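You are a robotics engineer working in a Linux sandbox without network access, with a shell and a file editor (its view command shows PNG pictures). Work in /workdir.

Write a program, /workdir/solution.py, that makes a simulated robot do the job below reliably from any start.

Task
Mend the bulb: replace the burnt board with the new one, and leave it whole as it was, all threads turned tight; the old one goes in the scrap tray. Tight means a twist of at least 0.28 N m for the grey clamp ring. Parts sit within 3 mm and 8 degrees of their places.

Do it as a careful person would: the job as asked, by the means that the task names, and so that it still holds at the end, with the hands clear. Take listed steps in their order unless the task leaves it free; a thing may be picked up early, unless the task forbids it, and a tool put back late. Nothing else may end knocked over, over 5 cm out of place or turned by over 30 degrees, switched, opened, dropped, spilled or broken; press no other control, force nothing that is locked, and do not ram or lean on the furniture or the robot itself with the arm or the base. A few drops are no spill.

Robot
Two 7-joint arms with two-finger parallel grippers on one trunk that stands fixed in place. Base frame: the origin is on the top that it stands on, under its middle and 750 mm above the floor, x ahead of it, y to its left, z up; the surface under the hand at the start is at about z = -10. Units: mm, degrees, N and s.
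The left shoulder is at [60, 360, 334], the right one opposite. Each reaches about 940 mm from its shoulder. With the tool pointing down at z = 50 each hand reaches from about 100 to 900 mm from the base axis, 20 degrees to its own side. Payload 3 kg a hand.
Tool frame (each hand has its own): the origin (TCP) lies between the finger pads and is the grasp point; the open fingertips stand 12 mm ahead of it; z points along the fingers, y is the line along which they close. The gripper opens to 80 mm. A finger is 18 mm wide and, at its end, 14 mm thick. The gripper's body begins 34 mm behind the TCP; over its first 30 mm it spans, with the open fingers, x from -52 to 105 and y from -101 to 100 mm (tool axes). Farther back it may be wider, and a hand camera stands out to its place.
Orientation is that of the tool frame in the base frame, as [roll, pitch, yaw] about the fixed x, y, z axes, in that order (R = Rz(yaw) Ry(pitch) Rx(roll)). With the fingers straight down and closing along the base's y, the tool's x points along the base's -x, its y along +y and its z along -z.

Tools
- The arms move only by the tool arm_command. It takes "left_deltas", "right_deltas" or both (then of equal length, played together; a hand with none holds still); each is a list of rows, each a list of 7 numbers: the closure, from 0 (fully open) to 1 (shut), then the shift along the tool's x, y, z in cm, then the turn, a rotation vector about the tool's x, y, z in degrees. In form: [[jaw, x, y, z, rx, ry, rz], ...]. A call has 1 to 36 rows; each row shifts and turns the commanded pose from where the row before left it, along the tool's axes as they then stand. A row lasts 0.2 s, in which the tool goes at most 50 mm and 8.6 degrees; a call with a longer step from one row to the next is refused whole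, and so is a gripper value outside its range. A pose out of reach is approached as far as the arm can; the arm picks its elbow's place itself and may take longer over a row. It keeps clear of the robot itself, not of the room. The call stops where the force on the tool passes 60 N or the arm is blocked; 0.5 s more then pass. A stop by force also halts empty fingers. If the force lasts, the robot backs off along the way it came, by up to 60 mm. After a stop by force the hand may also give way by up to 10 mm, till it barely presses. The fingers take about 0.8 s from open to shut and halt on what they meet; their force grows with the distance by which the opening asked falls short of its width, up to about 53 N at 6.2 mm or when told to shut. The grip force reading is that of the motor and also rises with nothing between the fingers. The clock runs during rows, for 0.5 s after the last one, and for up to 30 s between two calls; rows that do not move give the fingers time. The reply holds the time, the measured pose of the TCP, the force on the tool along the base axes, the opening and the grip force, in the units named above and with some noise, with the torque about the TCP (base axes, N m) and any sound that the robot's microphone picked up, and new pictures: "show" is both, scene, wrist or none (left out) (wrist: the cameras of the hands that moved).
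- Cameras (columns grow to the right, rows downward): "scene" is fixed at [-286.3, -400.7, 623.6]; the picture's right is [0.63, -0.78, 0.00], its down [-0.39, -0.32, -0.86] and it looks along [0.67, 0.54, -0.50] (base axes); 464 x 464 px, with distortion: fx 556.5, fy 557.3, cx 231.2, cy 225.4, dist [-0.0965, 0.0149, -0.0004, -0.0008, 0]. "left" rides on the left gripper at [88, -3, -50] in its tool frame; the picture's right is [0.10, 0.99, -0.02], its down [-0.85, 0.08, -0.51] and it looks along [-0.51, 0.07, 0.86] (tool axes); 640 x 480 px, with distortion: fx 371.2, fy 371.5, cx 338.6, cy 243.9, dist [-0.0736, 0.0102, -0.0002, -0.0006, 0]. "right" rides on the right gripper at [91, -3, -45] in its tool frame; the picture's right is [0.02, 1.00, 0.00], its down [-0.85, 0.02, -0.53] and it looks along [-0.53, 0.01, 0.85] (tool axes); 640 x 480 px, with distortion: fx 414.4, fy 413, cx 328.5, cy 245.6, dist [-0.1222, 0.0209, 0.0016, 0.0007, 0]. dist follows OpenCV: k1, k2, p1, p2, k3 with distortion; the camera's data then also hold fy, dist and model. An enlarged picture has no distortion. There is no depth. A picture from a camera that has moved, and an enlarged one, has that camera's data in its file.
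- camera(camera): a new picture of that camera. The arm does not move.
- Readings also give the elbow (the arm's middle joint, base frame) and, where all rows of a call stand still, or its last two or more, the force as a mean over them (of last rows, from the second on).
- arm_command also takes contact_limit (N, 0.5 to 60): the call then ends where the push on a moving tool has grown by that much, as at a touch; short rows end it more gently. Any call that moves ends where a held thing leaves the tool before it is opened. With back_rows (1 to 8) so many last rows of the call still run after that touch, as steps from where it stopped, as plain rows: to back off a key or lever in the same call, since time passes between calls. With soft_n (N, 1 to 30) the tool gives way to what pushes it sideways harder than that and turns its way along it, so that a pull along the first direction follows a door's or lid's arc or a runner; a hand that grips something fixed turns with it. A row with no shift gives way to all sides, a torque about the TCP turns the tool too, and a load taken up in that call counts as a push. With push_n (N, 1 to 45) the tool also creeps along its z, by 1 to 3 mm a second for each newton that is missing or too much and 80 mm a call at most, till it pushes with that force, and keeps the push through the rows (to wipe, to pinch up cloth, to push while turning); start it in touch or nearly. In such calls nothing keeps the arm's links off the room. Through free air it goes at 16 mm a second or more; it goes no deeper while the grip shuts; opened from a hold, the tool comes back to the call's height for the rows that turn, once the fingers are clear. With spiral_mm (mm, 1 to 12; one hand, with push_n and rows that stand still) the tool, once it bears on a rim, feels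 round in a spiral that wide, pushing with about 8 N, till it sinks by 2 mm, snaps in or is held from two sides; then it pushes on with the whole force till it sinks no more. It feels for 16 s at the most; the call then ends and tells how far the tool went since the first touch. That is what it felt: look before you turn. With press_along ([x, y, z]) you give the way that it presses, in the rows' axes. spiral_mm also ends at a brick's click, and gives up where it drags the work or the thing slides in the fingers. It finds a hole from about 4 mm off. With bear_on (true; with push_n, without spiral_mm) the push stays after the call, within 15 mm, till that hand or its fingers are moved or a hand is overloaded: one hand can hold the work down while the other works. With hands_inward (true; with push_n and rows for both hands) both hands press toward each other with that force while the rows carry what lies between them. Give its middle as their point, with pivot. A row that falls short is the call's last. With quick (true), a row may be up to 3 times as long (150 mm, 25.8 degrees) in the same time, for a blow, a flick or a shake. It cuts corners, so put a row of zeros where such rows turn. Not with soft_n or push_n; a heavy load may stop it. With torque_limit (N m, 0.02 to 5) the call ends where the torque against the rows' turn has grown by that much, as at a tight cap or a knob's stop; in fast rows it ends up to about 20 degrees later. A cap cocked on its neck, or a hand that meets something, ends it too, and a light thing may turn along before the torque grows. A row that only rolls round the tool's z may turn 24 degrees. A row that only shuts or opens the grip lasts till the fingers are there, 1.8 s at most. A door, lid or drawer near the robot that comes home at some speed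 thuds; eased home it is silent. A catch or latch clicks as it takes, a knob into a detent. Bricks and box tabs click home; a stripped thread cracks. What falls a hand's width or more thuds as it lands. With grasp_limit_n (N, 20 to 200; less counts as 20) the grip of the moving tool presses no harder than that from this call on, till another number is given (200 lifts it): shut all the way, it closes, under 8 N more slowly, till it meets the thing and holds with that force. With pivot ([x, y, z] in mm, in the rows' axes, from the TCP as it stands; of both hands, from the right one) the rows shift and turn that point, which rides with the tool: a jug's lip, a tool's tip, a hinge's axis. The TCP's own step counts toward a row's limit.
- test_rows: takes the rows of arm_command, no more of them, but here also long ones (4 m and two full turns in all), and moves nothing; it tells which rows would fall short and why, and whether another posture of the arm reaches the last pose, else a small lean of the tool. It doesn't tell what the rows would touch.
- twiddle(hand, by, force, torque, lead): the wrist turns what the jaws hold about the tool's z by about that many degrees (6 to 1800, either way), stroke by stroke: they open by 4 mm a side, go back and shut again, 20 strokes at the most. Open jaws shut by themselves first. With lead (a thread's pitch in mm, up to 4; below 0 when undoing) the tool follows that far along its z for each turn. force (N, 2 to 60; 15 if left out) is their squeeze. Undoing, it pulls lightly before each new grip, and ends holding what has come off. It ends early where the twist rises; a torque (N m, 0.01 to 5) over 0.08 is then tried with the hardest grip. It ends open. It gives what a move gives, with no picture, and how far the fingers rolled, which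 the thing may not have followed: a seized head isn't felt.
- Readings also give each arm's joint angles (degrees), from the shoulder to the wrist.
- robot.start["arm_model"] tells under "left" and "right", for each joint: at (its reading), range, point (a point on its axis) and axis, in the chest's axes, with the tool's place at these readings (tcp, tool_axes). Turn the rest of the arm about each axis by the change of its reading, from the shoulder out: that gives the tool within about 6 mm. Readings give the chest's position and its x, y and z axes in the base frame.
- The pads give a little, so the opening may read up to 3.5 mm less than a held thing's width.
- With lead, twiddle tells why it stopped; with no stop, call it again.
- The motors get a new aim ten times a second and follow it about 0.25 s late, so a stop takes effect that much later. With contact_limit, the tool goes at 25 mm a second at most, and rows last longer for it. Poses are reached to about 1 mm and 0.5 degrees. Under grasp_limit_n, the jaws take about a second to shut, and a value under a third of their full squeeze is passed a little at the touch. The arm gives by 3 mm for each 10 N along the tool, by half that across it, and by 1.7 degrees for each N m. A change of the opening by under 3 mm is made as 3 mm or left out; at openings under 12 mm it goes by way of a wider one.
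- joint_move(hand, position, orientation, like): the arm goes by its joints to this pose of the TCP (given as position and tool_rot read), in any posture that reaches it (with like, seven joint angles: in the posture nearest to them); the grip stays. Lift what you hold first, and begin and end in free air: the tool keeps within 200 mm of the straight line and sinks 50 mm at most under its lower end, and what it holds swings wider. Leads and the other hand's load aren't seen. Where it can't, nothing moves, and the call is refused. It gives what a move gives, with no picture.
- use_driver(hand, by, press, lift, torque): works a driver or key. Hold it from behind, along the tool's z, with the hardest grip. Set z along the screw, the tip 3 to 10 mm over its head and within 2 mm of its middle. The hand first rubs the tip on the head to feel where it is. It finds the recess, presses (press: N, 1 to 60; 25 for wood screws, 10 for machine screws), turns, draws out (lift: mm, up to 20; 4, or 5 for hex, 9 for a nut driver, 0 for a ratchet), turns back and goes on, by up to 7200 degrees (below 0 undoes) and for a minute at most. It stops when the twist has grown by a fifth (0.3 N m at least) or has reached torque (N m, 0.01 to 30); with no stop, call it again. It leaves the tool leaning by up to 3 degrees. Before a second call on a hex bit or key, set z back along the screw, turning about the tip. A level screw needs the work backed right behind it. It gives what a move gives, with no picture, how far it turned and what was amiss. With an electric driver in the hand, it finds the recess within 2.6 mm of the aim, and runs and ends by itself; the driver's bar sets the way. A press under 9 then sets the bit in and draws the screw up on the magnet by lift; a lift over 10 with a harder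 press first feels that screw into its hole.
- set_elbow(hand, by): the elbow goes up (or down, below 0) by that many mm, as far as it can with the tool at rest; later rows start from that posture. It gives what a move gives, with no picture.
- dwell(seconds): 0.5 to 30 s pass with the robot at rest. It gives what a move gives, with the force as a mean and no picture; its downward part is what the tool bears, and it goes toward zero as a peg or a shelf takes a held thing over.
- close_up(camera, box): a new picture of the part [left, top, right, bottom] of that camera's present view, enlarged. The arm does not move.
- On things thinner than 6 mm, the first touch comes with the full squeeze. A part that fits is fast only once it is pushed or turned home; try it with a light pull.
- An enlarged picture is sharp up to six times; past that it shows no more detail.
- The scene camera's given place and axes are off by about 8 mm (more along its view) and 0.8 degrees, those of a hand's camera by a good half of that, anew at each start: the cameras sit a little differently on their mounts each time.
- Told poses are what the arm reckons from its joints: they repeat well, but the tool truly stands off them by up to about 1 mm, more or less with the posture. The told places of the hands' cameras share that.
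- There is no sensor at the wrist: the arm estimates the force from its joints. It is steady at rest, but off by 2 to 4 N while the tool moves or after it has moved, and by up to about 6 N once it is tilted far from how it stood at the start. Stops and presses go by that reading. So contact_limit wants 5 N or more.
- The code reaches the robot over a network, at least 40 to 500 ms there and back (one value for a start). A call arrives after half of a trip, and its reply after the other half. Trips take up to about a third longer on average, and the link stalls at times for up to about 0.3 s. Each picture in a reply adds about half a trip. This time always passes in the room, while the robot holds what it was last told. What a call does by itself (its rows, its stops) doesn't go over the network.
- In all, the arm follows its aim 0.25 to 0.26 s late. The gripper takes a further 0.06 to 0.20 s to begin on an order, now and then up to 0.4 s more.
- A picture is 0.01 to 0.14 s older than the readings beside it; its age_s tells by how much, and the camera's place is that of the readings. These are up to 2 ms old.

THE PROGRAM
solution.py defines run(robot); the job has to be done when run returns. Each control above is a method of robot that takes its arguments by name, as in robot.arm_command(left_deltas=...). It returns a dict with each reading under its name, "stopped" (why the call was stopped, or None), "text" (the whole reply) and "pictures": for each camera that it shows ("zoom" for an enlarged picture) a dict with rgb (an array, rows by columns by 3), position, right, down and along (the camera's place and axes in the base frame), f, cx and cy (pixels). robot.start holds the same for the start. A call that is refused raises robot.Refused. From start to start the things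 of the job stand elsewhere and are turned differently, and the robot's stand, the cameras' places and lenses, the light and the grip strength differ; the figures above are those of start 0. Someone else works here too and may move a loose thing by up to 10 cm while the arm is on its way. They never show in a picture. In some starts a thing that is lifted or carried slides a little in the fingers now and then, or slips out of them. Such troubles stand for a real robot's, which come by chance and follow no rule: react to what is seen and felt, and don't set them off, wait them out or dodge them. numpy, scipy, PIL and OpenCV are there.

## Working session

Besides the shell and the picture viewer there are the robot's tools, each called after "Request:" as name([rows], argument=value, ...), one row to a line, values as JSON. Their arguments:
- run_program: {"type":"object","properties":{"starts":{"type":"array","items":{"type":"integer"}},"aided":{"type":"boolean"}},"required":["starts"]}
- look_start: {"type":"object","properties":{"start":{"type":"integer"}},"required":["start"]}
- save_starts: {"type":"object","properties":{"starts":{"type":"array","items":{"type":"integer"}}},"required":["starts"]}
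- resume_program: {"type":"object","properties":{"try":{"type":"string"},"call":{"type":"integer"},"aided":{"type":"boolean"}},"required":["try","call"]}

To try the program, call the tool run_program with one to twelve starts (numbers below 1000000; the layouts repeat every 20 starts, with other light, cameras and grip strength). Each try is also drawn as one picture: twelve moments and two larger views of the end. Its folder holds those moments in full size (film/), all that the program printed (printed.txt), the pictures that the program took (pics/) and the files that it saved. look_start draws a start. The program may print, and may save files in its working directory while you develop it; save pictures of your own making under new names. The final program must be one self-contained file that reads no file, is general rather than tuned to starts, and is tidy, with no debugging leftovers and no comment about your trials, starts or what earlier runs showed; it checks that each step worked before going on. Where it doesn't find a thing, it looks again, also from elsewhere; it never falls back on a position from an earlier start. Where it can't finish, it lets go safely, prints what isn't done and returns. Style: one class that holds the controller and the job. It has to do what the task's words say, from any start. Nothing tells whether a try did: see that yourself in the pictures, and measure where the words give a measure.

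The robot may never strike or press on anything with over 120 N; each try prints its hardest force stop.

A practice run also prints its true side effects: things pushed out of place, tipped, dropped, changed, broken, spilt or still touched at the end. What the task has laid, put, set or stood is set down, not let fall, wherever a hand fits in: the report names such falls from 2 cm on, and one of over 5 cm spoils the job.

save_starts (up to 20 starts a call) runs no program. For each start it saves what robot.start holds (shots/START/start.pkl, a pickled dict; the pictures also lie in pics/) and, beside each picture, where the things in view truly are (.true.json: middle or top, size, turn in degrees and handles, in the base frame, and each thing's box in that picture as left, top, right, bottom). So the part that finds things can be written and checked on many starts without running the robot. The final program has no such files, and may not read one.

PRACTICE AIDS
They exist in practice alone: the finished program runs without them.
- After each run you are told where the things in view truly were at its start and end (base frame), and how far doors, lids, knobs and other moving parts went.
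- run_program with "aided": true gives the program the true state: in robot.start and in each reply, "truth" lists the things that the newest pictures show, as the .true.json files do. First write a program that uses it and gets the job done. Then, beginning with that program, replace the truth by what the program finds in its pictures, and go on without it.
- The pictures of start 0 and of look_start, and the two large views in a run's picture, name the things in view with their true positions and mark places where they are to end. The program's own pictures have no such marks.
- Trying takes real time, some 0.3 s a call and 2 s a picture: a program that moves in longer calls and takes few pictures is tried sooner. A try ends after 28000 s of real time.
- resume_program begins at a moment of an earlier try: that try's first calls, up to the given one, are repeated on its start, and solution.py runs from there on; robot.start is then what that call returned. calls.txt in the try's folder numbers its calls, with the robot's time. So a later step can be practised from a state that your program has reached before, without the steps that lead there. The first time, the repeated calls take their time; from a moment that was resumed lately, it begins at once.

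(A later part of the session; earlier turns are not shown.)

```bash
cd /workdir/dev && cat p0_head.py p1_vision.py && cat t20.py
```

```text
"""Mends the LED bulb: dome off, clamp ring off, burnt board into the scrap tray,
new board onto the pins, ring turned tight, dome snapped on.

Lengths are in mm and angles in degrees. A hand pose is [x, y, z, yaw, tilt, lean]; with all
three angles zero the fingers point down and the camera is on the robot's side. A part's place
is a 4 x 4 frame at the middle of its foot, with z along its axis.
"""
import re
from contextlib import suppress
from itertools import combinations, product
from types import SimpleNamespace

import cv2
import numpy as np
from numpy.linalg import inv, norm
from scipy import ndimage
from scipy.optimize import least_squares
from scipy.spatial.transform import Rotation

# Round parts at nominal size, as tubes: inner radius, outer radius, foot, top, top edge radius.
DOME = [(26.3, 29, 0, 46.8, 10.8)]
HEAD = [(0, 29, -4.3, 46.8, 10.8)]
RING = [(21, 25.1, 0.5, 8.2, 0), (17, 25, 8.2, 16.8, 0)]
BOARD = [(0, 19.8, 0, 1.5, 0), (0, 5.8, 1.5, 21, 1), (0, 5, 20, 21, 0)]
BODY = [(0, 20, -45, 0, 0), (0, 29, -15, 0, 0), (0, 21, -15, 5.6, 0)]
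FLANGE_HEIGHT = 82.3
SEAT_HEIGHT = 5.6
PIN_RADIUS = 10.5
LED_RADIUS = 14.8
THREAD_PITCH = 1.5
THREAD_LENGTH = 3.5
TIGHT_TORQUE = 0.28
LEAFLET_LEAN = 30

# The grid of the obstacle map.
CELL = 5.0
MAP_CORNER = np.array([-40.0, -560.0])
MAP_CELLS = (148, 236)
MAP_LAYERS = 62

# Right-hand poses above everything on the bench, from which all of it is seen.
SURVEY = np.array([
    (350, -230, 350, 0, 34, 0), (250, -60, 340, -20, 10, 0), (340, 30, 350, 0, 34, 0),
    (250, 150, 340, 10, 10, 0), (310, 220, 350, 10, 32, 0), (400, 250, 340, 70, 10, 0),
    (410, 220, 340, 140, 5, 0), (390, 190, 340, 205, 0, 0), (410, 20, 340, 180, 5, 0),
    (410, -170, 340, 140, 0, 0), (330, -140, 340, 80, 0, 0)])
# The pose of the idle left hand, and the joint angles that turn its shoulder away from the work.
REST = np.array([300, 520, 620, 0, 0, 0])
REST_JOINTS = [25, -50, -26, 110, -22, 115, -2]
# The right shoulder, and the middle of the table's area that this arm reaches easily.
SHOULDER = np.array([60, -360, 334])
EASY_REACH = np.array([270, 0])
UP = np.array([0, 0, 1, 0, 0, 0])
YAW = np.array([0, 0, 0, 1, 0, 0])
YAWS = np.arange(-240, 241, 10)

# The gripper's body, its camera and the last link as spheres in the tool frame: x, y, z, radius.
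HAND = np.array(
    [(x, y, -42, 8) for x in (-9, 9) for y in np.linspace(-94, 94, 11)]
    + [(0, y, z, 20) for y in (-82, -50, 50, 82) for z in (-62, -87)]
    + [(x, y, z, 4) for x, z in ((-48, -52), (-48, -86), (79, -54), (108, -54), (108, -86)) for y in (-9, 9)]
    + [(-38, 0, -68, 14), (94, 0, -70, 18), (58, 0, -90, 15), (0, -58, -130, 22)]
    + [(0, 0, z, 46) for z in (-135, -175, -215, -260)])
# The forearm as spheres: share of the way from the wrist to the elbow, shift to its left, radius.
FOREARM = np.array([(0, 0, 58), (0, 75, 58), (0.2, 60, 60), (0.4, 30, 70), (0.6, 0, 75)])
LEAST_CLEARANCE = 7


def unit(vectors):
    return vectors / np.maximum(norm(vectors, axis=-1, keepdims=True), 1e-9)


def frame(position=(0, 0, 0), turn=(0, 0, 0)):
    """The frame at a position, turned by a rotation vector."""
    result = np.eye(4)
    result[:3, :3] = Rotation.from_rotvec(turn, degrees=True).as_matrix()
    result[:3, 3] = position
    return result


def transform(place, points):
    return np.asarray(points, float) @ place[:3, :3].T + place[:3, 3]


def circle(radius, height, angles):
    angles = np.radians(angles)
    return np.stack(np.broadcast_arrays(radius * np.cos(angles), radius * np.sin(angles), height), -1)


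def wrap(angle, period=360):
    return (angle + period / 2) % period - period / 2


def hand_frame(poses):
    """The tool frames of one hand pose or of many."""
    poses = np.asarray(poses, float)
    angles = poses[..., [5, 4, 3]] * [1, -1, 1] + [180, 0, 180]
    result = np.tile(np.eye(4), poses.shape[:-1] + (1, 1))
    result[..., :3, :3] = Rotation.from_euler("xyz", angles, degrees=True).as_matrix()
    result[..., :3, 3] = poses[..., :3]
    return result


def tip_drop(poses):
    """How far the lowest corner of the fingertips is below the TCP at these hand poses."""
    tilts = np.radians(poses[:, 4])
    return 12 * np.cos(tilts) + 10 * abs(np.sin(tilts))


def slant(place):
    """How far a part's axis is from upright."""
    return np.degrees(np.arccos(np.clip(place[2, 2], -1, 1)))


def heading(vector):
    return np.degrees(np.arctan2(vector[..., 1], vector[..., 0]))


def along(waypoints, step, turn):
    """Hand poses through the waypoints, at most a step and a turn apart, with a pause at each."""
    poses = [waypoints[0]]
    for start, end in zip(waypoints, waypoints[1:]):
        change = end - start
        count = int(np.ceil(max(norm(change[:3]) / step, abs(change[3:]).sum() / turn) - 1e-6))
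        poses += [start + change * (i + 1) / count for i in range(count)] + [end] * (count > 0)
    return np.array(poses * (2 if len(poses) == 1 else 1), float)


def corner_distance(a, b):
    """Signed distance from a square corner, given the signed distances from its two faces."""
    return np.hypot(np.maximum(a, 0), np.maximum(b, 0)) + np.minimum(np.maximum(a, b), 0)


def block_distance(half_sides, top, points):
    """Signed distance of points, given in its frame, from a block that stands on the table."""
    outline = corner_distance(*np.moveaxis(abs(points[..., :2]) - half_sides, -1, 0))
    return corner_distance(outline, points[..., 2] - top)


def tube_distance(tubes, points):
    """Signed distance of points, given in a part's frame, from that part."""
    r, z = np.hypot(points[..., 0], points[..., 1]), points[..., 2]
    nearest = np.inf
    for inner, outer, foot, top, edge in tubes:
        solid = np.maximum(corner_distance(r - outer + edge, z - top + edge) - edge, foot - z)
        if inner:
            solid = np.maximum(solid, np.minimum(inner - r, top - edge - z) if edge else inner - r)
        nearest = np.minimum(nearest, solid)
    return nearest


class BulbMender:
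    """The controller and the job."""

    def __init__(self, robot):
        self.robot, self.reply = robot, robot.start
        self.mishaps = (RuntimeError, ValueError, cv2.error, robot.Refused)
        self.hand, self.aim, self.opening = "right", np.zeros(6), 80.0
        self.mount, self.camera = np.eye(4), None
        self.white = self.table_tone = self.wear = None
        self.table, self.size = -8.0, 1.0
        self.bulb = self.plate = self.seat = None
        self.tray = self.tray_half = self.leaflet = self.leaflet_half = None
        self.empty = np.zeros(MAP_CELLS + (MAP_LAYERS,), bool)
        self.solid = self.distances = None
        self.parts, self.dome, self.ring, self.old, self.new = [], None, None, None, None
        self.held = self.in_hand = self.held_width = None
        self.snapped = True
        self.retries, self.chance = 0, np.random.default_rng(0)

    def make_part(self, name, tubes, colour, least_likeness, grip_height, grip_width):
        """A loose part at this bulb's size. Its place is None while it is not known."""
        tubes = np.multiply(tubes, self.size)
        skin = []
        for inner, outer, foot, top, edge in tubes[:2]:
            for radius, height in ((outer, foot), (outer, (foot + top) / 2), (outer, top - edge), (outer - edge, top)):
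                skin.append(circle(radius, height, np.arange(0, 360, 20)))
        return SimpleNamespace(
            name=name, colour=colour, least_likeness=least_likeness, tubes=tubes, skin=np.concatenate(skin),
            radius=tubes[:, 1].max(), height=tubes[:, 3].max(), middle=np.array([0, 0, tubes[:, 3].max() / 2]),
            grip_height=grip_height * self.size, grip_width=grip_width * self.size,
            place=None, last_seen=self.bulb[:3, 3], last_yaw=None)

    # ------------------------------------------------------------------ pictures

    def make_view(self, picture, pose, width):
        """A picture with its lens, the hand's pose and the pixels that the fingers leave free."""
        camera = frame(picture["position"])
        camera[:3, :3] = np.transpose([picture["right"], picture["down"], picture["along"]])
        lens = np.array([[picture["f"], 0, picture["cx"]],
                         [0, picture.get("fy") or picture["f"], picture["cy"]], [0, 0, 1]])
        rgb = np.ascontiguousarray(picture["rgb"], np.uint8)
        view = SimpleNamespace(
            rgb=rgb, log=np.log(cv2.GaussianBlur(rgb.astype(np.float32), (0, 0), 1.0) + 4),
            lens=lens, dist=np.array(picture.get("dist", np.zeros(5)), float), told=camera,
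            tool=hand_frame(pose), free=np.ones(rgb.shape[:2], np.uint8), masks=None, features=None)
        for side in (-1, 1):
            corners = [(face * x, side * (width / 2 + y), z) for face in (-1, 1)
                       for x, y, z in ((10, -1, 12.5), (10, 15, 12.5), (12, -2.5, 0), (13, -1, -26), (13, 30, -26))]
            outline = self.project(view, transform(view.tool, corners))
            cv2.fillConvexPoly(view.free, cv2.convexHull(outline.astype(np.int32)), 0)
        return view

    def eye(self, view):
        """The camera's frame, corrected for how it sits on its mount."""
        return view.told @ self.mount

    def project(self, view, points):
        local = transform(inv(self.eye(view)), points)
        x, y = np.moveaxis(local[..., :2] / np.maximum(local[..., 2:], 1.0), -1, 0)
        k1, k2, p1, p2, k3 = view.dist
        r2 = np.minimum(x * x + y * y, 3.0)
        gain = 1 + r2 * (k1 + r2 * (k2 + r2 * k3)) + 2 * np.clip(p1 * y + p2 * x, -0.02, 0.02)
        return np.stack([x * gain + p2 * r2, y * gain + p1 * r2], -1) * view.lens.diagonal()[:2] + view.lens[:2, 2]

    @staticmethod
    def rays(view, pixels):
        """Unit rays through pixels, in the camera's axes."""
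        flat = cv2.undistortPoints(np.array(pixels, float).reshape(-1, 1, 2), view.lens, view.dist)[:, 0]
        return unit(np.c_[flat, np.ones(len(flat))])

    def sample(self, view, points, *images):
        """Whether each point is in sight, and what the images hold there."""
        column, row = np.moveaxis(np.rint(self.project(view, points)).astype(int), -1, 0)
        rows, columns = view.free.shape
        inside = (row > 2) & (row < rows - 3) & (column > 2) & (column < columns - 3)
        row, column = row * inside, column * inside
        return [inside & (view.free[row, column] > 0)] + [image[row, column] for image in images]

    # ------------------------------------------------------------------ colours

    @staticmethod
    def tones(view):
        """Green over red, green over blue, and brightness, all as logarithms."""
        red, green, blue = np.moveaxis(view.log, -1, 0)
        return np.dstack([green - red, green - blue, (red + green + blue) / 3])

    def learn_colours(self, views):
        """Takes the colour of white things, that of the table and how wear shifts it from views of the bench."""
        whites, tables, shifts = [], [], []
        for view in views:
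            tones = self.tones(view)[::3, ::3][view.rgb[::3, ::3].max(-1) < 245]
            table = np.median(tones[abs(tones[:, 2] - np.percentile(tones[:, 2], 35)) < 0.2], 0)
            tables.append(table)
            whites.append(tones[tones[:, 2] > table[2] + 0.5])
            shifts.append(tones[(abs(tones - table - [-0.11, 0.05, 0.05]) < [0.06, 0.13, 0.18]).all(1)] - table)
        self.white = np.median(np.concatenate(whites), 0) * [1, 1, 0]
        self.table_tone = np.median(tables, 0) - self.white
        shifts = np.concatenate(shifts)
        self.wear = np.median(shifts[:, 1] / shifts[:, 0])

    def masks(self, view):
        """The pixels of each kind of surface."""
        if view.masks is None:
            cyan, yellow, level = np.moveaxis(cv2.blur(self.tones(view), (3, 3)) - self.white, -1, 0)
            table_cyan, table_yellow, table_level = self.table_tone
            green = (cyan + 1.3 * yellow) / (table_cyan + 1.3 * table_yellow)
            plain = np.hypot(cyan - table_cyan, yellow - table_yellow) < 0.06
            level = level - (np.median(level[plain]) if plain.mean() > 0.03 else table_level)
            grey = (abs(cyan - 0.02) < 0.08) & (green < 0.5)
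            paint = ((green > 0.55) & (abs(cyan - table_cyan + 0.03) < 0.17) & (level < 0.35)
                     & (yellow > 0.4 * table_yellow) & (yellow < table_yellow + 0.2))
            faded = (abs(yellow - table_yellow - self.wear * (cyan - table_cyan)) < 0.04) & (abs(level) < 0.28)
            wooden = (yellow > max(0.12, 0.75 * table_yellow)) & (abs(level) < 0.42)
            worn = (abs(cyan - table_cyan + 0.18) < 0.18) & (faded | wooden)
            table = ndimage.binary_propagation(ndimage.binary_erosion(paint, iterations=4), mask=paint | worn)
            table |= ~ndimage.binary_propagation(ndimage.binary_erosion(~table, iterations=4), mask=~table)
            white = grey & (abs(yellow + 0.02) < 0.14) & (level > 0.2)
            shaded = (abs(cyan - 0.02) < 0.08) & (abs(yellow - 0.04) < 0.14) & (green < 0.75) & ~faded
            blue = (cyan - yellow > 0.2) & (yellow < -0.07)
            brown = (cyan < -0.1) & (cyan + yellow > -0.15) & (level < 0.1)
            view.masks = {
                "table": ndimage.binary_erosion(table, iterations=4), "green": paint, "blue": blue, "white": white,
                "red": (cyan < -0.55) & (cyan + yellow < -0.3),
                "grey": ndimage.binary_closing(grey & (abs(yellow + 0.12) < 0.11) & (level < 0.3), iterations=3),
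                "milky": ndimage.binary_propagation(white, mask=white | shaded),
                "new": ndimage.binary_closing(white | blue, iterations=6),
                "burnt": ndimage.binary_closing(brown | grey & (level < -0.5), iterations=6)}
        return view.masks

    def share(self, views, kind, points):
        """The share of the views in which each point shows this kind of surface."""
        hits, seen = np.zeros((2,) + points.shape[:-1])
        for view in views:
            visible, hit = self.sample(view, points, self.masks(view)[kind])
            hits += hit & visible
            seen += visible
        return hits / np.maximum(seen, min(2, len(views)))

    def layer(self, height):
        """The map's cells at a height over the table."""
        cells = np.moveaxis(np.indices(MAP_CELLS), 0, -1) * CELL + MAP_CORNER
        return np.dstack([cells, np.full(MAP_CELLS, self.table + height)])

    # ------------------------------------------------------------------ calibration

    def matches(self, views):
        """Features seen in two views: both view numbers and both rays."""
        sift = cv2.SIFT_create(1200, contrastThreshold=0.02, enable_precise_upscale=True)
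        for view in views:
            if view.features is None:
                grey = cv2.createCLAHE(2, (4, 4)).apply(cv2.cvtColor(view.rgb, cv2.COLOR_RGB2GRAY))
                keys, marks = sift.detectAndCompute(grey, cv2.erode(view.free, np.ones((25, 25))))
                view.features = self.rays(view, [key.pt for key in keys]), np.sqrt(marks / marks.sum(1, keepdims=True))
        found = []
        for (i, a), (j, b) in combinations(enumerate(views), 2):
            nearest = cv2.BFMatcher().knnMatch(a.features[1], b.features[1], k=2)
            pairs = [(m.queryIdx, m.trainIdx) for m, other in nearest if m.distance < 0.78 * other.distance]
            if len(pairs) < 8 or norm(a.told[:3, 3] - b.told[:3, 3]) < 30:
                continue
            first, second = np.transpose(pairs)
            rows = np.c_[np.tile([i, j], (len(pairs), 1)), a.features[0][first], b.features[0][second]]
            miss = self.skew(rows[:, 2:5] @ a.told[:3, :3].T, rows[:, 5:8] @ b.told[:3, :3].T,
                             b.told[:3, 3] - a.told[:3, 3])
            rows = rows[abs(miss) < 0.05]
            if len(rows) >= 8:
                found.append(rows[::max(1, len(rows) // 60)])
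        if len(found) < 6:
            raise RuntimeError("the pictures have too little in common to check the camera")
        return np.concatenate(found)

    @staticmethod
    def skew(first, second, baseline):
        """The angle (radians) by which two rays miss each other."""
        across = np.cross(unit(baseline), first), np.cross(unit(baseline), second)
        return (across[0] * second).sum(-1) / np.hypot(norm(across[0], axis=-1), norm(across[1], axis=-1))

    def calibrate(self, views):
        """Finds how the camera sits on its mount from matched features."""
        found = self.matches(views)
        first, second = found[:, :2].astype(int).T
        told = np.array([view.told for view in views])
        mount_spread, view_spread = np.repeat([5.0, 0.5], 3), np.repeat([0.3, 0.04], 3)

        def sight_lines(errors):
            each = errors[:6] * mount_spread + errors[6:].reshape(-1, 6) * view_spread
            axes = told[:, :3, :3] @ Rotation.from_rotvec(each[:, 3:], degrees=True).as_matrix()
            eyes = told[:, :3, 3] + np.einsum("nij,nj->ni", told[:, :3, :3], each[:, :3])
            return (np.einsum("nij,nj->ni", axes[first], found[:, 2:5]),
                    np.einsum("nij,nj->ni", axes[second], found[:, 5:8]), eyes[second] - eyes[first])

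        def misfit(errors, tolerance):
            miss = self.skew(*sight_lines(errors))
            return np.r_[np.sign(miss) * np.sqrt(np.log1p((miss / tolerance) ** 2)), errors]

        errors = np.zeros(6 + 6 * len(views))
        for tolerance in (0.01, 0.003, 0.0012):
            errors = least_squares(misfit, errors, args=(tolerance,), max_nfev=12).x
        self.mount = frame(*(errors[:6] * mount_spread).reshape(2, 3))

    def feature_points(self, views):
        """Where the matched features lie."""
        found = self.matches(views)
        eyes = np.array([self.eye(view) for view in views])[found[:, :2].astype(int).T]
        first, second = np.einsum("knij,nkj->kni", eyes[..., :3, :3], found[:, 2:].reshape(-1, 2, 3))
        baseline, across = eyes[1, :, :3, 3] - eyes[0, :, :3, 3], np.cross(first, second)
        depths = (np.cross(baseline, second) * across).sum(1) / (across ** 2).sum(1)
        return (eyes[0, :, :3, 3] + first * depths[:, None])[abs(self.skew(first, second, baseline)) < 0.002]

    # ------------------------------------------------------------------ fitting round parts

    @staticmethod
    def outline(tubes, eye):
        """The visible edge points of a part and their directions, in its frame."""
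        angles = np.arange(0, 360, 7.5)
        facing, distance = np.degrees(np.arctan2(eye[1], eye[0])), norm(eye[:2])
        points, tangents = [], []
        for inner, outer, foot, top, edge in tubes:
            for radius, height in product((inner, outer), [foot] if edge else [foot, top]):
                if radius > 0:
                    points.append(circle(radius, height, angles))
                    tangents.append(circle(1, 0, angles + 90))
            if edge:
                core, along = circle(outer - edge, top - edge, angles), circle(1, 0, angles + 90)
                bulge = unit(np.cross(along, eye - core))
                bulge *= np.sign(bulge[:, 2:])
                outward = (bulge[:, :2] * core[:, :2]).sum(1) > 0
                points.append((core + edge * bulge)[outward])
                tangents.append(along[outward])
            if distance > outer:
                for side in (-1, 1):
                    limb = facing + side * np.degrees(np.arccos(outer / distance))
                    points.append(circle(outer, np.arange(foot + 1, top - edge, 2.0), limb))
                    tangents.append(np.tile([0, 0, 1.0], (len(points[-1]), 1)))
        points, tangents = np.concatenate(points), np.concatenate(tangents)
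        sight = points[:, None] + unit(eye - points)[:, None] * np.arange(0, 70, 0.7)[:, None]
        visible = tube_distance(tubes, sight).min(1) > -0.2
        return points[visible], tangents[visible]

    def edges(self, view, tubes, place, reach):
        """Outline points in sight, their normals, how far along these an edge lies (nan: none), its contrast."""
        eye = self.eye(view)[:3, 3]
        points, tangents = self.outline(tubes, transform(inv(place), eye))
        points, tangents = transform(place, points), tangents @ place[:3, :3].T
        visible = self.sample(view, points)[0]
        points, tangents = points[visible], tangents[visible]
        normals = unit(np.cross(tangents, points - eye))
        if not len(points):
            return np.zeros((0, 8))
        pixel = norm(points.mean(0) - eye) / view.lens[0, 0]
        step = max(pixel, 0.15, reach / 8)
        offsets = np.arange(-20, 21) * step
        profile = 0
        for along in (-2, 0, 2):
            line = (points + along * step * tangents)[:, None] + normals[:, None] * offsets[:, None]
            profile = profile + cv2.remap(view.log, self.project(view, line).astype(np.float32), None,
                                          cv2.INTER_LINEAR, borderMode=cv2.BORDER_REPLICATE) / 3
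        contrast = norm(profile[:, 3:-1] - profile[:, 1:-3], axis=-1)
        slope = norm(np.exp(profile[:, 2:]) - np.exp(profile[:, :-2]), axis=-1)
        before, here, after = slope[:, :-2], slope[:, 1:-1], slope[:, 2:]
        at = offsets[2:-2] + step * (after - before) / np.maximum(4 * here - 2 * before - 2 * after, 1e-6)
        merit = (here >= np.maximum(before, after)) * (contrast > 0.05) * contrast / (contrast + 0.15)
        merit = merit * np.exp(-0.5 * (at / max(reach, pixel)) ** 2)
        best = np.arange(len(points)), merit.argmax(1)
        return np.c_[points, normals, np.where(merit[best] > 0.01, at[best], np.nan), contrast[best]]

    def fit(self, views, tubes, place, spread, axes=np.eye(3), reach=4.0):
        """Moves a part's model onto the edges in the views.

        spread tells how far it may shift along and turn about the axes, and grow.
        Gives the place, the growth and the share of the outline that lies on an edge.
        """
        tubes, spread = np.array(tubes, float), np.array(spread, float)
        moved, growth = np.zeros(7), 1.0
        for window in np.geomspace(reach, 0.4, 8):
            found = np.concatenate([self.edges(view, tubes * growth, place, window) for view in views])
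            points, normals, offsets = np.split(found[np.isfinite(found[:, 6])], [3, 6], axis=1)
            if len(points) < 15:
                return place, growth, 0.0
            arms = points - place[:3, 3]
            slopes = np.c_[normals @ axes, np.radians(np.cross(arms, normals) @ axes), (arms * normals).sum(1)] * spread
            change = np.zeros(7)
            for _ in range(4):
                misses = offsets[:, 0] - slopes @ change
                weighted = slopes.T / (window ** 2 + 4 * misses ** 2)
                change = np.linalg.solve(weighted @ slopes + np.eye(7), weighted @ offsets[:, 0] - moved)
            moved += change
            change = change * spread
            place = frame(place[:3, 3] + axes @ change[:3], axes @ change[3:6]) @ frame(-place[:3, 3]) @ place
            growth *= 1 + change[6]
        return place, growth, (abs(misses) < 0.6).sum() / len(found)

from off import *
from multiprocessing import Pool
def job(f):
    run,name=f.split('/')[-2:]
    h=pickle.load(open(f,'rb'))['held']
    if h!='dome': return
    m,view=restore(run+'/'+name[:-4])[0]; out=[]; I=m.in_hand; rng=np.random.default_rng(len(f)+int(name[:3]))
    for d in (np.eye(4),frame([0,0,-rng.uniform(0,8)],[0,rng.uniform(-12,12),0])):
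        m.in_hand=d@I; P=m.fit_held(view,view.p['width'])
        if P is None: print('none',run,name); return
        P=inv(view.tool)@P; out.append([*(P-I)[:3,3],*np.degrees(P-I)[:1,2]])
    return h,out,run
if __name__=='__main__':
    R=[o for o in Pool(2).map(job,sorted(glob.glob('/workdir/runs/03[5-8]*/*inspect_held*'))) if o]; np.set_printoptions(precision=2,suppress=True)
    for h in('dome',):
        A=np.array([o for k,o,r in R if k==h]); print(h,len(A)); print(np.median(A,0)); print(np.percentile(abs(A),90,axis=0)); print([(r,np.round(o,1).tolist()) for k,o,r in R if k==h and abs(np.array(o))[:,0].max()>1.2])
```

```bash
cd /workdir/dev && sed -n 180,225p p4_job.py; cat t21.py; cat off.py
```

```text
            free = np.isfinite(merits)
            regrips = [poses[free] + half * YAW for half in (-180, 0, 180)]
            for regrip, sign in zip(regrips, (1, -1, 1)):
                regrip[:, 4] = np.where(sign * regrip[:, 4] > 0, 45, -25)
            merits[free] += np.max([self.merits(regrip, 80, part, 30) for regrip in regrips], 0).clip(-60)
        self.lower(self.approach(poses, merits, 30))
        self.release(self.table)
        self.confirm(part)

    def parking_cost(self, poses):
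        """Low for spots in easy reach, near the bulb, in the open and away from the other parts."""
        spots = poses[:, :2]
        costs = (0.04 * norm(spots - self.bulb[:2, 3], axis=1)
                 + 0.15 * np.maximum(norm(spots - EASY_REACH, axis=1), 150)
                 - 0.15 * np.minimum(self.room(poses[:, :3] * [1, 1, 0] + [0, 0, 150]), 150))
        for place in (self.dome.place, self.ring.place, self.new.place, self.tray):
            if place is not None:
                costs += 0.2 * np.maximum(135 - norm(spots - place[:2, 3], axis=1), 0)
        return costs

    def fetch(self, part, most_tilt, extra_cost=None):
        """Gets a part upright into the fingers, first standing it up elsewhere if need be."""
        for _ in range(6):
            self.pick_up(part, extra_cost)
            square = abs(self.in_hand[1, 2]) < 0.2 and abs(self.held_width - part.grip_width) < 10
            if square and abs(self.level_tilt()) < most_tilt:
                return
            self.park()
        raise RuntimeError(f"the {part.name} could not be stood upright")

    def set_on_bulb(self, part, rest):
        """Fetches the ring or the dome and sets it on the bulb, turned as it was, its foot at a height."""
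        self.fetch(part, 12)
        foot = [self.bulb[:3, 3] + [0, 0, rest]]
        poses = self.placings(foot, YAWS, [self.level_tilt()])
        costs = np.minimum(0.5 * abs(heading((hand_frame(poses) @ self.in_hand)[:, :3, 0])), 12)
        yaw = self.approach(poses, self.merits(poses, 80, part, 42) - costs, 42)[3]
        for offset in (0, 0, 2.5, -2.5):
            self.inspect_held()
            pose = self.placings(foot + circle(offset, 0, yaw), [yaw], [self.level_tilt()])[0]
            if self.lower(pose) < 7 and part is self.ring:
                self.feel_for_thread()
            if self.aim[2] < pose[2] + 3.5:
                self.release(foot[0][2])
                if self.confirm(part) and self.on_bulb(part, rest, 3.5):
                    return
from off import *
from multiprocessing import Pool
def job(f):
    run,name=f.split('/')[-2:]
    if pickle.load(open(f,'rb'))['held']!='dome': return
    m,view=restore(run+'/'+name[:-4])[0]; part=m.dome; tool=view.tool; w=view.p['width']; sy=w/58/m.size
    place,g,s=m.fit([view],part.tubes,tool@np.diag([1,sy,1,1])@m.in_hand,[1,1,3,.3,3,3,.02],tool[:3,:3],2.5)
    e=m.edges(view,part.tubes*g,place,0.5); e=e[abs(e[:,6])<.5]; P=transform(inv(tool),e[:,:3]+e[:,3:6]*e[:,6:7]); eye=transform(inv(tool),m.eye(view)[:3,3])
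    loc=transform(inv(place),e[:,:3]); side=loc[:,2]>.5; d=P-eye; c=m.in_hand[:3,3]
    def res(x):
        S=np.array([x[0],x[1]])*part.radius; o=(eye[:2]-c[:2]-[0,x[2]])/S; dd=d[:,:2]/S
        lim=(abs(o[0]*dd[:,1]-o[1]*dd[:,0])/norm(dd,axis=1)-1)*29-x[4]*(loc[:,2]-13)/26
        rim=(norm(o+dd*((c[2]+x[3]-eye[2])/d[:,2])[:,None],axis=1)-1)*22
        return np.where(side,lim,rim)
    r=least_squares(res,[1,sy,0,0,0],loss='soft_l1',f_scale=.1)
    return f'{run} w/D {sy:.3f} sx {r.x[0]:.3f} sy {r.x[1]:.3f} dy {r.x[2]:.2f} dz {r.x[3]:.2f} taper {r.x[4]:.2f} rms {r.fun.std():.2f}'
if __name__=='__main__':
    print('\n'.join(sorted((o for o in Pool(2).map(job,sorted(glob.glob('/workdir/runs/03[6-8]*/*inspect_held*'))) if o),key=lambda s:s.split()[2])))
from util import *
import time
def build(files=('p0_head.py','p1_vision.py','p2_find.py','p3_move.py','p4_job.py')):
    ns={}; exec(compile(''.join(open('/workdir/dev/'+f).read() for f in files if os.path.exists('/workdir/dev/'+f)),'sol','exec'),ns); return ns
NS=build(); globals().update({k:v for k,v in NS.items() if not k.startswith('__')})
def pose6(p):
    if len(p['pose'])==6: return p['pose']
    r,pi,y=Rotation.from_matrix(p['pose'][1]).as_euler('xyz',degrees=True); return np.r_[p['pose'][0],y-180,-pi,r-180]
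def setup(run,n=11,fresh=False):
    m=BulbMender.__new__(BulbMender); m.mount=np.eye(4); ps=load(run+'/*')
    mk=lambda p:m.make_view(p,pose6(p),p['width'])
    vs=[mk(p) for p in ps if not p['name'].endswith('_z')][:n]; m.learn_colours(vs); f=f'/workdir/runs/{run}/cal.pk'
    if os.path.exists(f) and not fresh: m.mount,m.table=pickle.load(open(f,'rb'))[:2]
    else: m.table=-8.; m.calibrate(vs); m.find_bulb(vs); pickle.dump((m.mount,m.table),open(f,'wb'))
    vs=[mk(p) for p in ps]
    for v,p in zip(vs,ps): v.name=p['name']; v.truth=p.get('truth'); v.tag=p['name'].split('/')[1].split('_',1)[1]
    return m,vs
def tr(v,key): return [t for k,t in v.truth.items() if key in k][0]
def draw(m,v,tubes,place,crop=True,w=480):
    f=m.edges(v,np.array(tubes,float),place,0.5); im=v.rgb[:,:,::-1].copy()
    if not len(f): return im
    u=m.project(v,f[:,:3]); c=(u.max(0)+u.min(0))/2; r=max(np.ptp(u,axis=0)*[1,4/3])*0.6; s=w/2/r
    im=cv2.warpAffine(im,np.array([[s,0,w/2-s*c[0]],[0,s,w*3/8-s*c[1]]]),(w,w*3//4))
    for q,d in zip((u-c)*s+[w/2,w*3/8],f[:,6]): cv2.circle(im,tuple(np.rint(q*4).astype(int)),5,(0,255,0) if abs(d)<.6 else (0,0,255),-1,cv2.LINE_AA,2)
    return im
RUNS=sorted((r.split('/')[-1] for r in glob.glob('/workdir/runs/01[678]*')),key=lambda r:r[-2:])
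def parts(m):
    m.dome=None; m.make_parts()
import functools
@functools.cache
def wear(run):
    m=BulbMender.__new__(BulbMender); m.mount=np.eye(4); m.learn_colours([m.make_view(p,p['pose'],p['width']) for p in load(run+'/0[01]*')[:11]]); return m.wear
def restore(pat):
    """mender state and view as saved by the dev wrapper"""
    out=[]
    for p in load(pat):
        m=BulbMender.__new__(BulbMender); m.leaflet=None; m.__dict__.update(p['state']); m.held=None; m.wear=wear(p['name'].split('/')[0])
        if m.bulb is not None:
            parts(m); m.parts=[m.dome,m.ring,m.old,m.new]
            for x,k in ((m.dome,'dome'),(m.ring,'clamp ring'),(m.old,'burnt board'),(m.new,'new board')):
                x.place=p['places'].get(k); x.name=k
                if p['held']==k: m.held=x
        v=m.make_view(p,p['pose'],p['width']); v.name=p['name']; v.truth=p['truth']; v.p=p; out.append((m,v))
    return out
def mapped(run,pat):
    """state at the view `pat`, with the obstacle map rebuilt"""
    R=restore(run+'/0[01]*'); m,v=restore(run+'/'+pat)[0]; m.parts=[m.dome,m.ring,m.old,m.new]
    m.empty=np.zeros(MAP_CELLS+(MAP_LAYERS,),bool); m.hand='right'; m.reply={'left_joint angles':REST_JOINTS,'right_grip_width':v.p['width']}; m.retries=0; m.chance=np.random.default_rng(0); m.aim=v.p['pose']
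    m.find_leaflet([w for _,w in R[:11]]); now=m.new.place; m.new.place=None; m.carve([w for _,w in R[:11]]); m.chart(); m.new.place=R[18][0].new.place; m.carve([w for _,w in R[11:14]]); m.chart(); m.new.place=now
    return m,v,[w for _,w in R]
def mapim(m,marks=()):
    h=(m.solid*np.arange(1,MAP_LAYERS+1)).max(2); im=cv2.applyColorMap((np.sqrt(h/62)*255).astype(np.uint8),cv2.COLORMAP_TURBO); im[h==0]=0; im=cv2.resize(im,None,fx=4,fy=4,interpolation=cv2.INTER_NEAREST)
    for p in [x.place[:2,3] for x in m.parts if x.place is not None]+list(marks): c=((np.array(p)-MAP_CORNER)/CELL*4+2).astype(int); cv2.circle(im,(c[1],c[0]),16,(255,255,255),1)
    return im[::-1,::-1].copy()
```

```bash
cd /workdir/dev && cat p3_move.py
```

```text
    def own_room(self, points):
        """How far points are from the robot's mast, its stands and its idle shoulder."""
        gaps = [tube_distance([(0, 60, -20, 60, 0)], points),
                tube_distance([(0, 78, -20, 150, 0), (0, 36, 0, 900, 0)], points + [45, 0, 0])]
        right, left = (points - SHOULDER * [1, side, 0] for side in (1, -1))
        for stand in (right, left):
            gaps += [tube_distance([(0, 88, -20, 150, 0), (0, 72, 0, 410, 0)], stand),
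                     block_distance([100, 112], 2, stand)]
        housings = circle(np.array([-80, 50, 85]), [334, 270, 334], -90 - self.reply["left_joint angles"][0])
        gaps += [norm(left - housing, axis=-1) - 72 for housing in housings]
        return np.min(gaps, 0)

    def job_room(self, points, ignore):
        """How far points are from the bulb in its vice, the tray, the leaflet and the loose parts."""
        fixture, tray = transform(inv(self.plate), points), transform(inv(self.tray), points)
        gaps = [block_distance(np.multiply([66, 46], self.size), 15, fixture),
                block_distance(np.multiply([37, 31], self.size), 42, fixture),
                tube_distance(np.multiply(BODY, self.size), points - self.bulb[:3, 3]),
                np.maximum(block_distance(self.tray_half, 26, tray),
                           np.minimum(-block_distance(self.tray_half - 5, 999, tray), tray[..., 2] - 4))]
        if self.leaflet is not None:
            leaflet = transform(inv(self.leaflet), points)
            gaps.append(corner_distance(-leaflet[..., 0] - 2, abs(leaflet[..., 1]) - self.leaflet_half))
        gaps += [tube_distance(part.tubes, transform(inv(part.place), points))
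                 for part in self.parts if part.place is not None and part is not ignore]
        return np.min(gaps, 0)

    def room(self, points, ignore=None):
        """How far points are from the robot itself, the wall and everything on the table."""
        cells = np.moveaxis((points - [*MAP_CORNER, self.table + CELL]) / CELL, -1, 0)
        over = np.maximum(cells[2] - MAP_LAYERS + 1, 0) * CELL
        mapped = np.hypot(ndimage.map_coordinates(self.distances, cells, order=1, mode="nearest"), over) - 8
        return np.min([mapped, 585 - points[..., 0], self.own_room(points), self.job_room(points, ignore)], 0)

    # ------------------------------------------------------------------ planning

    def wrists(self, tools):
        """Where the wrist stands from the shoulder, in the arm's usual posture."""
        axis = tools[:, :3, 2]
        flange = tools[:, :3, 3] - 207 * axis - SHOULDER
        return flange - 88 * unit(flange - axis * (flange * axis).sum(1, keepdims=True))

    def slack(self, poses):
        """How far hand poses are from the ends of the arm's reach, of the wrist's turn and of its bend.

        A wrist that is bent beyond straight flips over, and the arm is then not where it is planned to be.
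        """
        tools = hand_frame(poses)
        wrists = self.wrists(tools)
        turn = poses[:, 3] - heading(wrists)
        folded = np.hypot(norm(wrists[:, :2], axis=1), np.maximum(wrists[:, 2], 0))
        forearms, left = unit(wrists - self.elbows(wrists)), unit(np.cross(wrists, tools[:, :3, 2]))
        bend = np.degrees(np.arcsin((np.cross(forearms, tools[:, :3, 2]) * left).sum(1)))
        return np.min([folded - 218, 680 - norm(wrists, axis=1), turn + 90, 160 - turn, 1.5 * (bend - 5)], 0)

    @staticmethod
    def elbows(wrists):
        """Where the elbow stands from the shoulder when it is as high as it can be."""
        span = norm(wrists, axis=1, keepdims=True)
        foot = np.clip((span ** 2 + 327 ** 2 - 393 ** 2) / (2 * span), -326, 326)
        upward = unit([0, 0, 1] - wrists * wrists[:, 2:] / span ** 2)
        return unit(wrists) * foot + upward * np.sqrt(327 ** 2 - foot ** 2)

    def forearms(self, tools):
        """The middles of the forearm's spheres."""
        wrists = self.wrists(tools)
        axes = np.stack([self.elbows(wrists) - wrists, unit(np.cross(wrists, tools[:, :3, 2]))], 1)
        return SHOULDER + wrists[:, None] + FOREARM[:, :2] @ axes

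    def clearance(self, poses, opening, ignore=None):
        """How freely the arm, the hand and what it holds stand at these poses."""
        tools, half = hand_frame(poses), opening / 2
        fingers = [(x, side * (half + y), z, radius) for side in (-1, 1) for x, y, z, radius in (
            (-6, 4, 8, 4), (6, 4, 8, 4), (-6, 11, 8, 4), (6, 11, 8, 4), (0, 10, -6, 11), (0, 15, -23, 13))]
        load = []
        if self.held is not None and self.held is not ignore:
            load = [(*point, 2) for point in transform(self.in_hand, self.held.skin[::2])]
        spheres = np.array(fingers + load + list(HAND))
        points = np.einsum("nij,pj->npi", tools[:, :3, :3], spheres[:, :3]) + tools[:, None, :3, 3]
        points, radii = np.concatenate([points, self.forearms(tools)], 1), np.r_[spheres[:, 3], FOREARM[:, 2]]
        gaps = np.minimum(self.room(points, ignore) - radii, 2 * (points[..., 2] - radii - self.table))
        gaps[:, :len(fingers)] *= 3
        return gaps.min(1)

    def merits(self, poses, opening, ignore=None, lift=0):
        """How good poses are that are come down to from a lift above; minus infinity if they won't do.

        After several mishaps tighter poses will do, if there are no others.
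        """
        both = np.concatenate([poses, poses + lift * UP])
        merit = np.full(len(both), -np.inf)
        slack = self.slack(both)
        if (slack > 0).any():
            gaps = self.clearance(both[slack > 0], opening, ignore)
            lack = np.maximum(LEAST_CLEARANCE - gaps, 0)
            merit[slack > 0] = np.where(lack > 4 * max(self.retries - 1, 0), -np.inf, np.minimum(gaps, 28) - 10 * lack)
        return (merit + 0.3 * np.minimum(slack, 30)).reshape(2, -1).min(0)

    def allowed(self, waypoints):
        """Whether the robot says that the hand can go through these poses."""
        rows = self.rows(along([self.aim, *waypoints], 200, 40))
        try:
            return "fall short" not in self.robot.test_rows(**{f"{self.hand}_deltas": rows})["text"]
        except self.robot.Refused:
            return False

    def free_run(self, waypoints, ends, margin):
        """The pose up to which a way is free. Next to the ends of a move, less than the margin will do."""
        poses = np.r_[ends, along(waypoints, 8, 4)]
        gaps, slack = self.clearance(poses, self.width()), self.slack(poses)
        apart = norm((poses[:, None] - ends) * (1 - UP), axis=-1)
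        needs = np.minimum((np.minimum(gaps[:2] - 1.5, 5) + 0.3 * apart).min(1), margin)
        free = (gaps > needs) & (slack > min(*slack[:2], 0) - 3)
        return poses[2 + np.cumprod(free[3:]).sum()]

    def search_route(self, ends, margin):
        """A free way between two poses, grown at random from both until they meet; None if they don't."""
        weights, span = np.array([1, 1, 1, 2, 4, 4]), np.array([110, 110, 300, 90, 15, 0])
        trees = [[[end]] for end in ends]
        for number in range(400):
            target = self.chance.uniform(ends.min(0), ends.max(0)) + span * self.chance.uniform(UP - 1, 1) ** 3
            for tree in trees[::(-1) ** number]:
                way = tree[norm(([way[-1] for way in tree] - target) * weights, axis=1).argmin()]
                target = self.free_run([way[-1], target], ends, margin)
                tree.append(way + [target])
            if np.allclose(trees[0][-1][-1], trees[1][-1][-1]):
                route, rest = [ends[0]], trees[0][-1][1:] + trees[1][-1][::-1]
                while rest:
                    direct = [np.allclose(self.free_run([route[-1], pose], ends, margin), pose) for pose in rest]
                    farthest = max(np.flatnonzero(direct), default=0)
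                    route, rest = route + [rest[farthest]], rest[farthest + 1:]
                return route
        return None

    def routes(self, goal):
        """Free ways to a pose, each with the step to take it in: first up, across and down, then any."""
        ends = np.array([self.aim, goal])
        for rise in range(0, 330, 20):
            route = [self.aim, *ends + np.outer(ends[:, 2].max() + rise - ends[:, 2], UP), goal]
            if np.allclose(self.free_run(route, ends, 15), goal):
                yield route, 35
                break
        for margin in (15, LEAST_CLEARANCE - 1):
            route = self.search_route(ends, margin)
            if route is not None:
                yield route, 20

    def approach(self, poses, merits, lift=0):
        """Brings the hand to a lift above the best of the poses that it can get to; gives that pose.

        After a mishap chance has a say, so that the same choice is not made over and over.
        """
        merits = merits + self.chance.normal(0, max(self.retries - 1, 0), len(poses))
        self.raise_elbow()
        for _ in range(12):
            if not np.isfinite(merits).any():
                break
            pose = poses[merits.argmax()]
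            merits[merits.argmax()] = -np.inf
            for route, step in self.routes(pose + lift * UP):
                if self.allowed([*route, pose]):
                    self.follow(route, step)
                    return pose.copy()
            merits -= 12 * np.exp(-norm(poses - pose, axis=1) / 40)
        raise RuntimeError("the hand finds no free way")

    def follow(self, route, step):
        """Takes a route; where it ends by coming down among the things, the hand feels its way."""
        goal = route[-1]
        low = goal[2] < min(route[-2][2] - 1, self.table + 110)
        self.drive(*route[:len(route) - low], step=step)
        if low and self.feel_down(goal, 14, 5):
            self.drive(self.aim + 25 * UP, step=8)
            raise RuntimeError("the hand touched something that it had not seen")
        self.raise_elbow()
        self.aim = self.measured() - 0.6 * np.clip(self.measured() - self.aim, -1.2, 1.2)

    def travel(self, pose):
        self.approach(np.array([pose], float), [0])

    # ------------------------------------------------------------------ the arm

    def read(self, name):
        return np.array(self.reply[f"{self.hand}_{name}"], float)

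    def width(self):
        return float(self.read("grip_width"))

    def measured(self):
        roll, pitch, yaw = self.read("tool_rot")
        return np.r_[self.read("position"), self.aim[3:] + wrap([yaw - 180, -pitch, roll - 180] - self.aim[3:])]

    def rows(self, poses):
        """The rows that lead through these poses."""
        tools = hand_frame(poses)
        steps = inv(tools[:-1]) @ tools[1:]
        turns = Rotation.from_matrix(steps[:, :3, :3]).as_rotvec(degrees=True)
        return np.c_[np.full(len(steps), 1 - self.opening / 80), steps[:, :3, 3] / 10, turns].tolist()

    def drive(self, *waypoints, step=40, turn=8, **limits):
        """Moves the hand through the waypoints; tells whether a limit ended the move early."""
        poses = along([self.aim, *waypoints], step, turn)
        for first in range(0, len(poses) - 1, 35):
            stretch = poses[first:first + 36]
            self.reply = self.robot.arm_command(**{f"{self.hand}_deltas": self.rows(stretch)}, **limits)
            self.listen()
            stopped, short = self.reply["stopped"], "out of reach" in self.reply["text"]
            self.aim = self.measured() if stopped or short or "push_n" in limits else stretch[-1]
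            self.check_grip()
            if short or stopped and not re.search("asked|two sides", stopped):
                raise RuntimeError(f"the arm did not get there: {stopped or 'out of reach'}")
            if stopped:
                if "contact_limit" in limits:
                    line = along(stretch, 0.1, turn)
                    self.aim = line[norm(line - self.aim, axis=1).argmin()]
                return True
        return False

    def raise_elbow(self):
        """Puts the elbow back on top, where the plans take it to be, if it has wandered to one side."""
        top = SHOULDER + self.elbows(self.wrists(hand_frame([self.aim])))[0]
        astray = top - self.read("elbow")
        if norm(astray) > 75:
            with suppress(self.robot.Refused):
                self.reply = self.robot.set_elbow(hand=self.hand, by=float(max(astray[2], 10)))

    def listen(self):
        """Notes whether the dome's catch was last heard to take or to let go."""
        for word in re.findall(r"pop|snap", self.reply["text"].partition("heard")[2]):
            self.snapped = word == "snap"

    def check_grip(self):
        if self.held is not None and self.width() < 0.7 * self.held_width:
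            part, self.held = self.held, None
            part.last_seen = self.aim[:3]
            raise RuntimeError(f"the {part.name} slipped out of the fingers")

    def set_jaws(self, opening, force=200):
        self.opening = min(opening, 80.0)
        self.drive(grasp_limit_n=force)

    def feel_down(self, pose, force=7, step=4):
        """Goes slowly to a pose; tells whether the hand touched something on the way."""
        return self.drive(pose, step=step, contact_limit=force)

    def take_over(self, hand):
        """Goes on with this hand, lifted above everything on the bench."""
        self.hand, self.aim = hand, np.zeros(6)
        self.aim = self.measured()
        self.drive(self.aim + max(400 - self.aim[2], 0) * UP)

    # ------------------------------------------------------------------ looking

    def look(self):
        """A view from the hand's camera; what the hand holds is left out of it."""
        view = self.make_view(self.robot.camera(camera=self.hand)["pictures"][self.hand], self.measured(), self.width())
        self.camera = SimpleNamespace(on_tool=inv(view.tool) @ view.told, lens=view.lens, shape=view.free.shape)
        if self.held is not None:
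            outline = self.project(view, transform(view.tool @ self.in_hand, 1.15 * self.held.skin))
            cv2.fillConvexPoly(view.free, cv2.convexHull(outline.astype(np.int32)), 0)
        return view

    def look_closely(self, point, radius):
        """An enlarged view of what lies within a radius of a point."""
        local = transform(inv(hand_frame(self.measured()) @ self.camera.on_tool @ self.mount), point)
        whole = np.array(self.camera.shape[::-1])
        half = whole * np.clip(radius * self.camera.lens[0, 0] / local[2] / whole[1], 0.09, 0.5)
        middle = np.clip((self.camera.lens @ local)[:2] / local[2], half, whole - half)
        reply = self.robot.close_up(camera=self.hand, box=[int(edge) for edge in (*middle - half, *middle + half)])
        return self.make_view(reply["pictures"]["zoom"], self.measured(), self.width())

    def look_around(self, point, distance, count, radius=None):
        """Views of a point from several sides; enlarged ones if a radius is given."""
        options = np.array(list(product(YAWS[::2], (-15, 0, 15, 30), (1, 1.25, 1.6, 2.1))))
        poses = np.zeros((len(options), 6))
        poses[:, 3:5] = options[:, :2]
        cameras = hand_frame(poses) @ self.camera.on_tool
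        sights = cameras[:, :3, :3] @ unit(np.array([0, -0.08, 1]))
        poses[:, :3] = point - cameras[:, :3, 3] - sights * distance * options[:, 2:]
        lines = point - sights[:, None] * np.linspace(45, distance * options[:, 2:], 25, axis=1)
        merits = (self.merits(poses, self.width()) - 25 * options[:, 2] - 0.1 * abs(options[:, 1])
                  + 1.5 * np.clip(self.room(lines).min(1), -20, 15))
        views, apart = [], np.full(len(poses), 50.0)
        for _ in range(count):
            self.approach(poses, merits + apart - 0.04 * norm(poses - self.aim, axis=1))
            views.append(self.look() if radius is None else self.look_closely(point, radius))
            cosines = np.clip(sights @ unit(point - views[-1].told[:3, 3]), -1, 1)
            apart = np.minimum(apart, np.degrees(np.arccos(cosines)))
        return views

    def sweep(self, poses):
        """Views of the whole bench from high above it."""
        if self.distances is not None:
            self.travel(poses[0])
        views = []
        for pose in poses:
            if self.allowed([pose]):
                self.drive(pose)
                views.append(self.look())
        return views
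```

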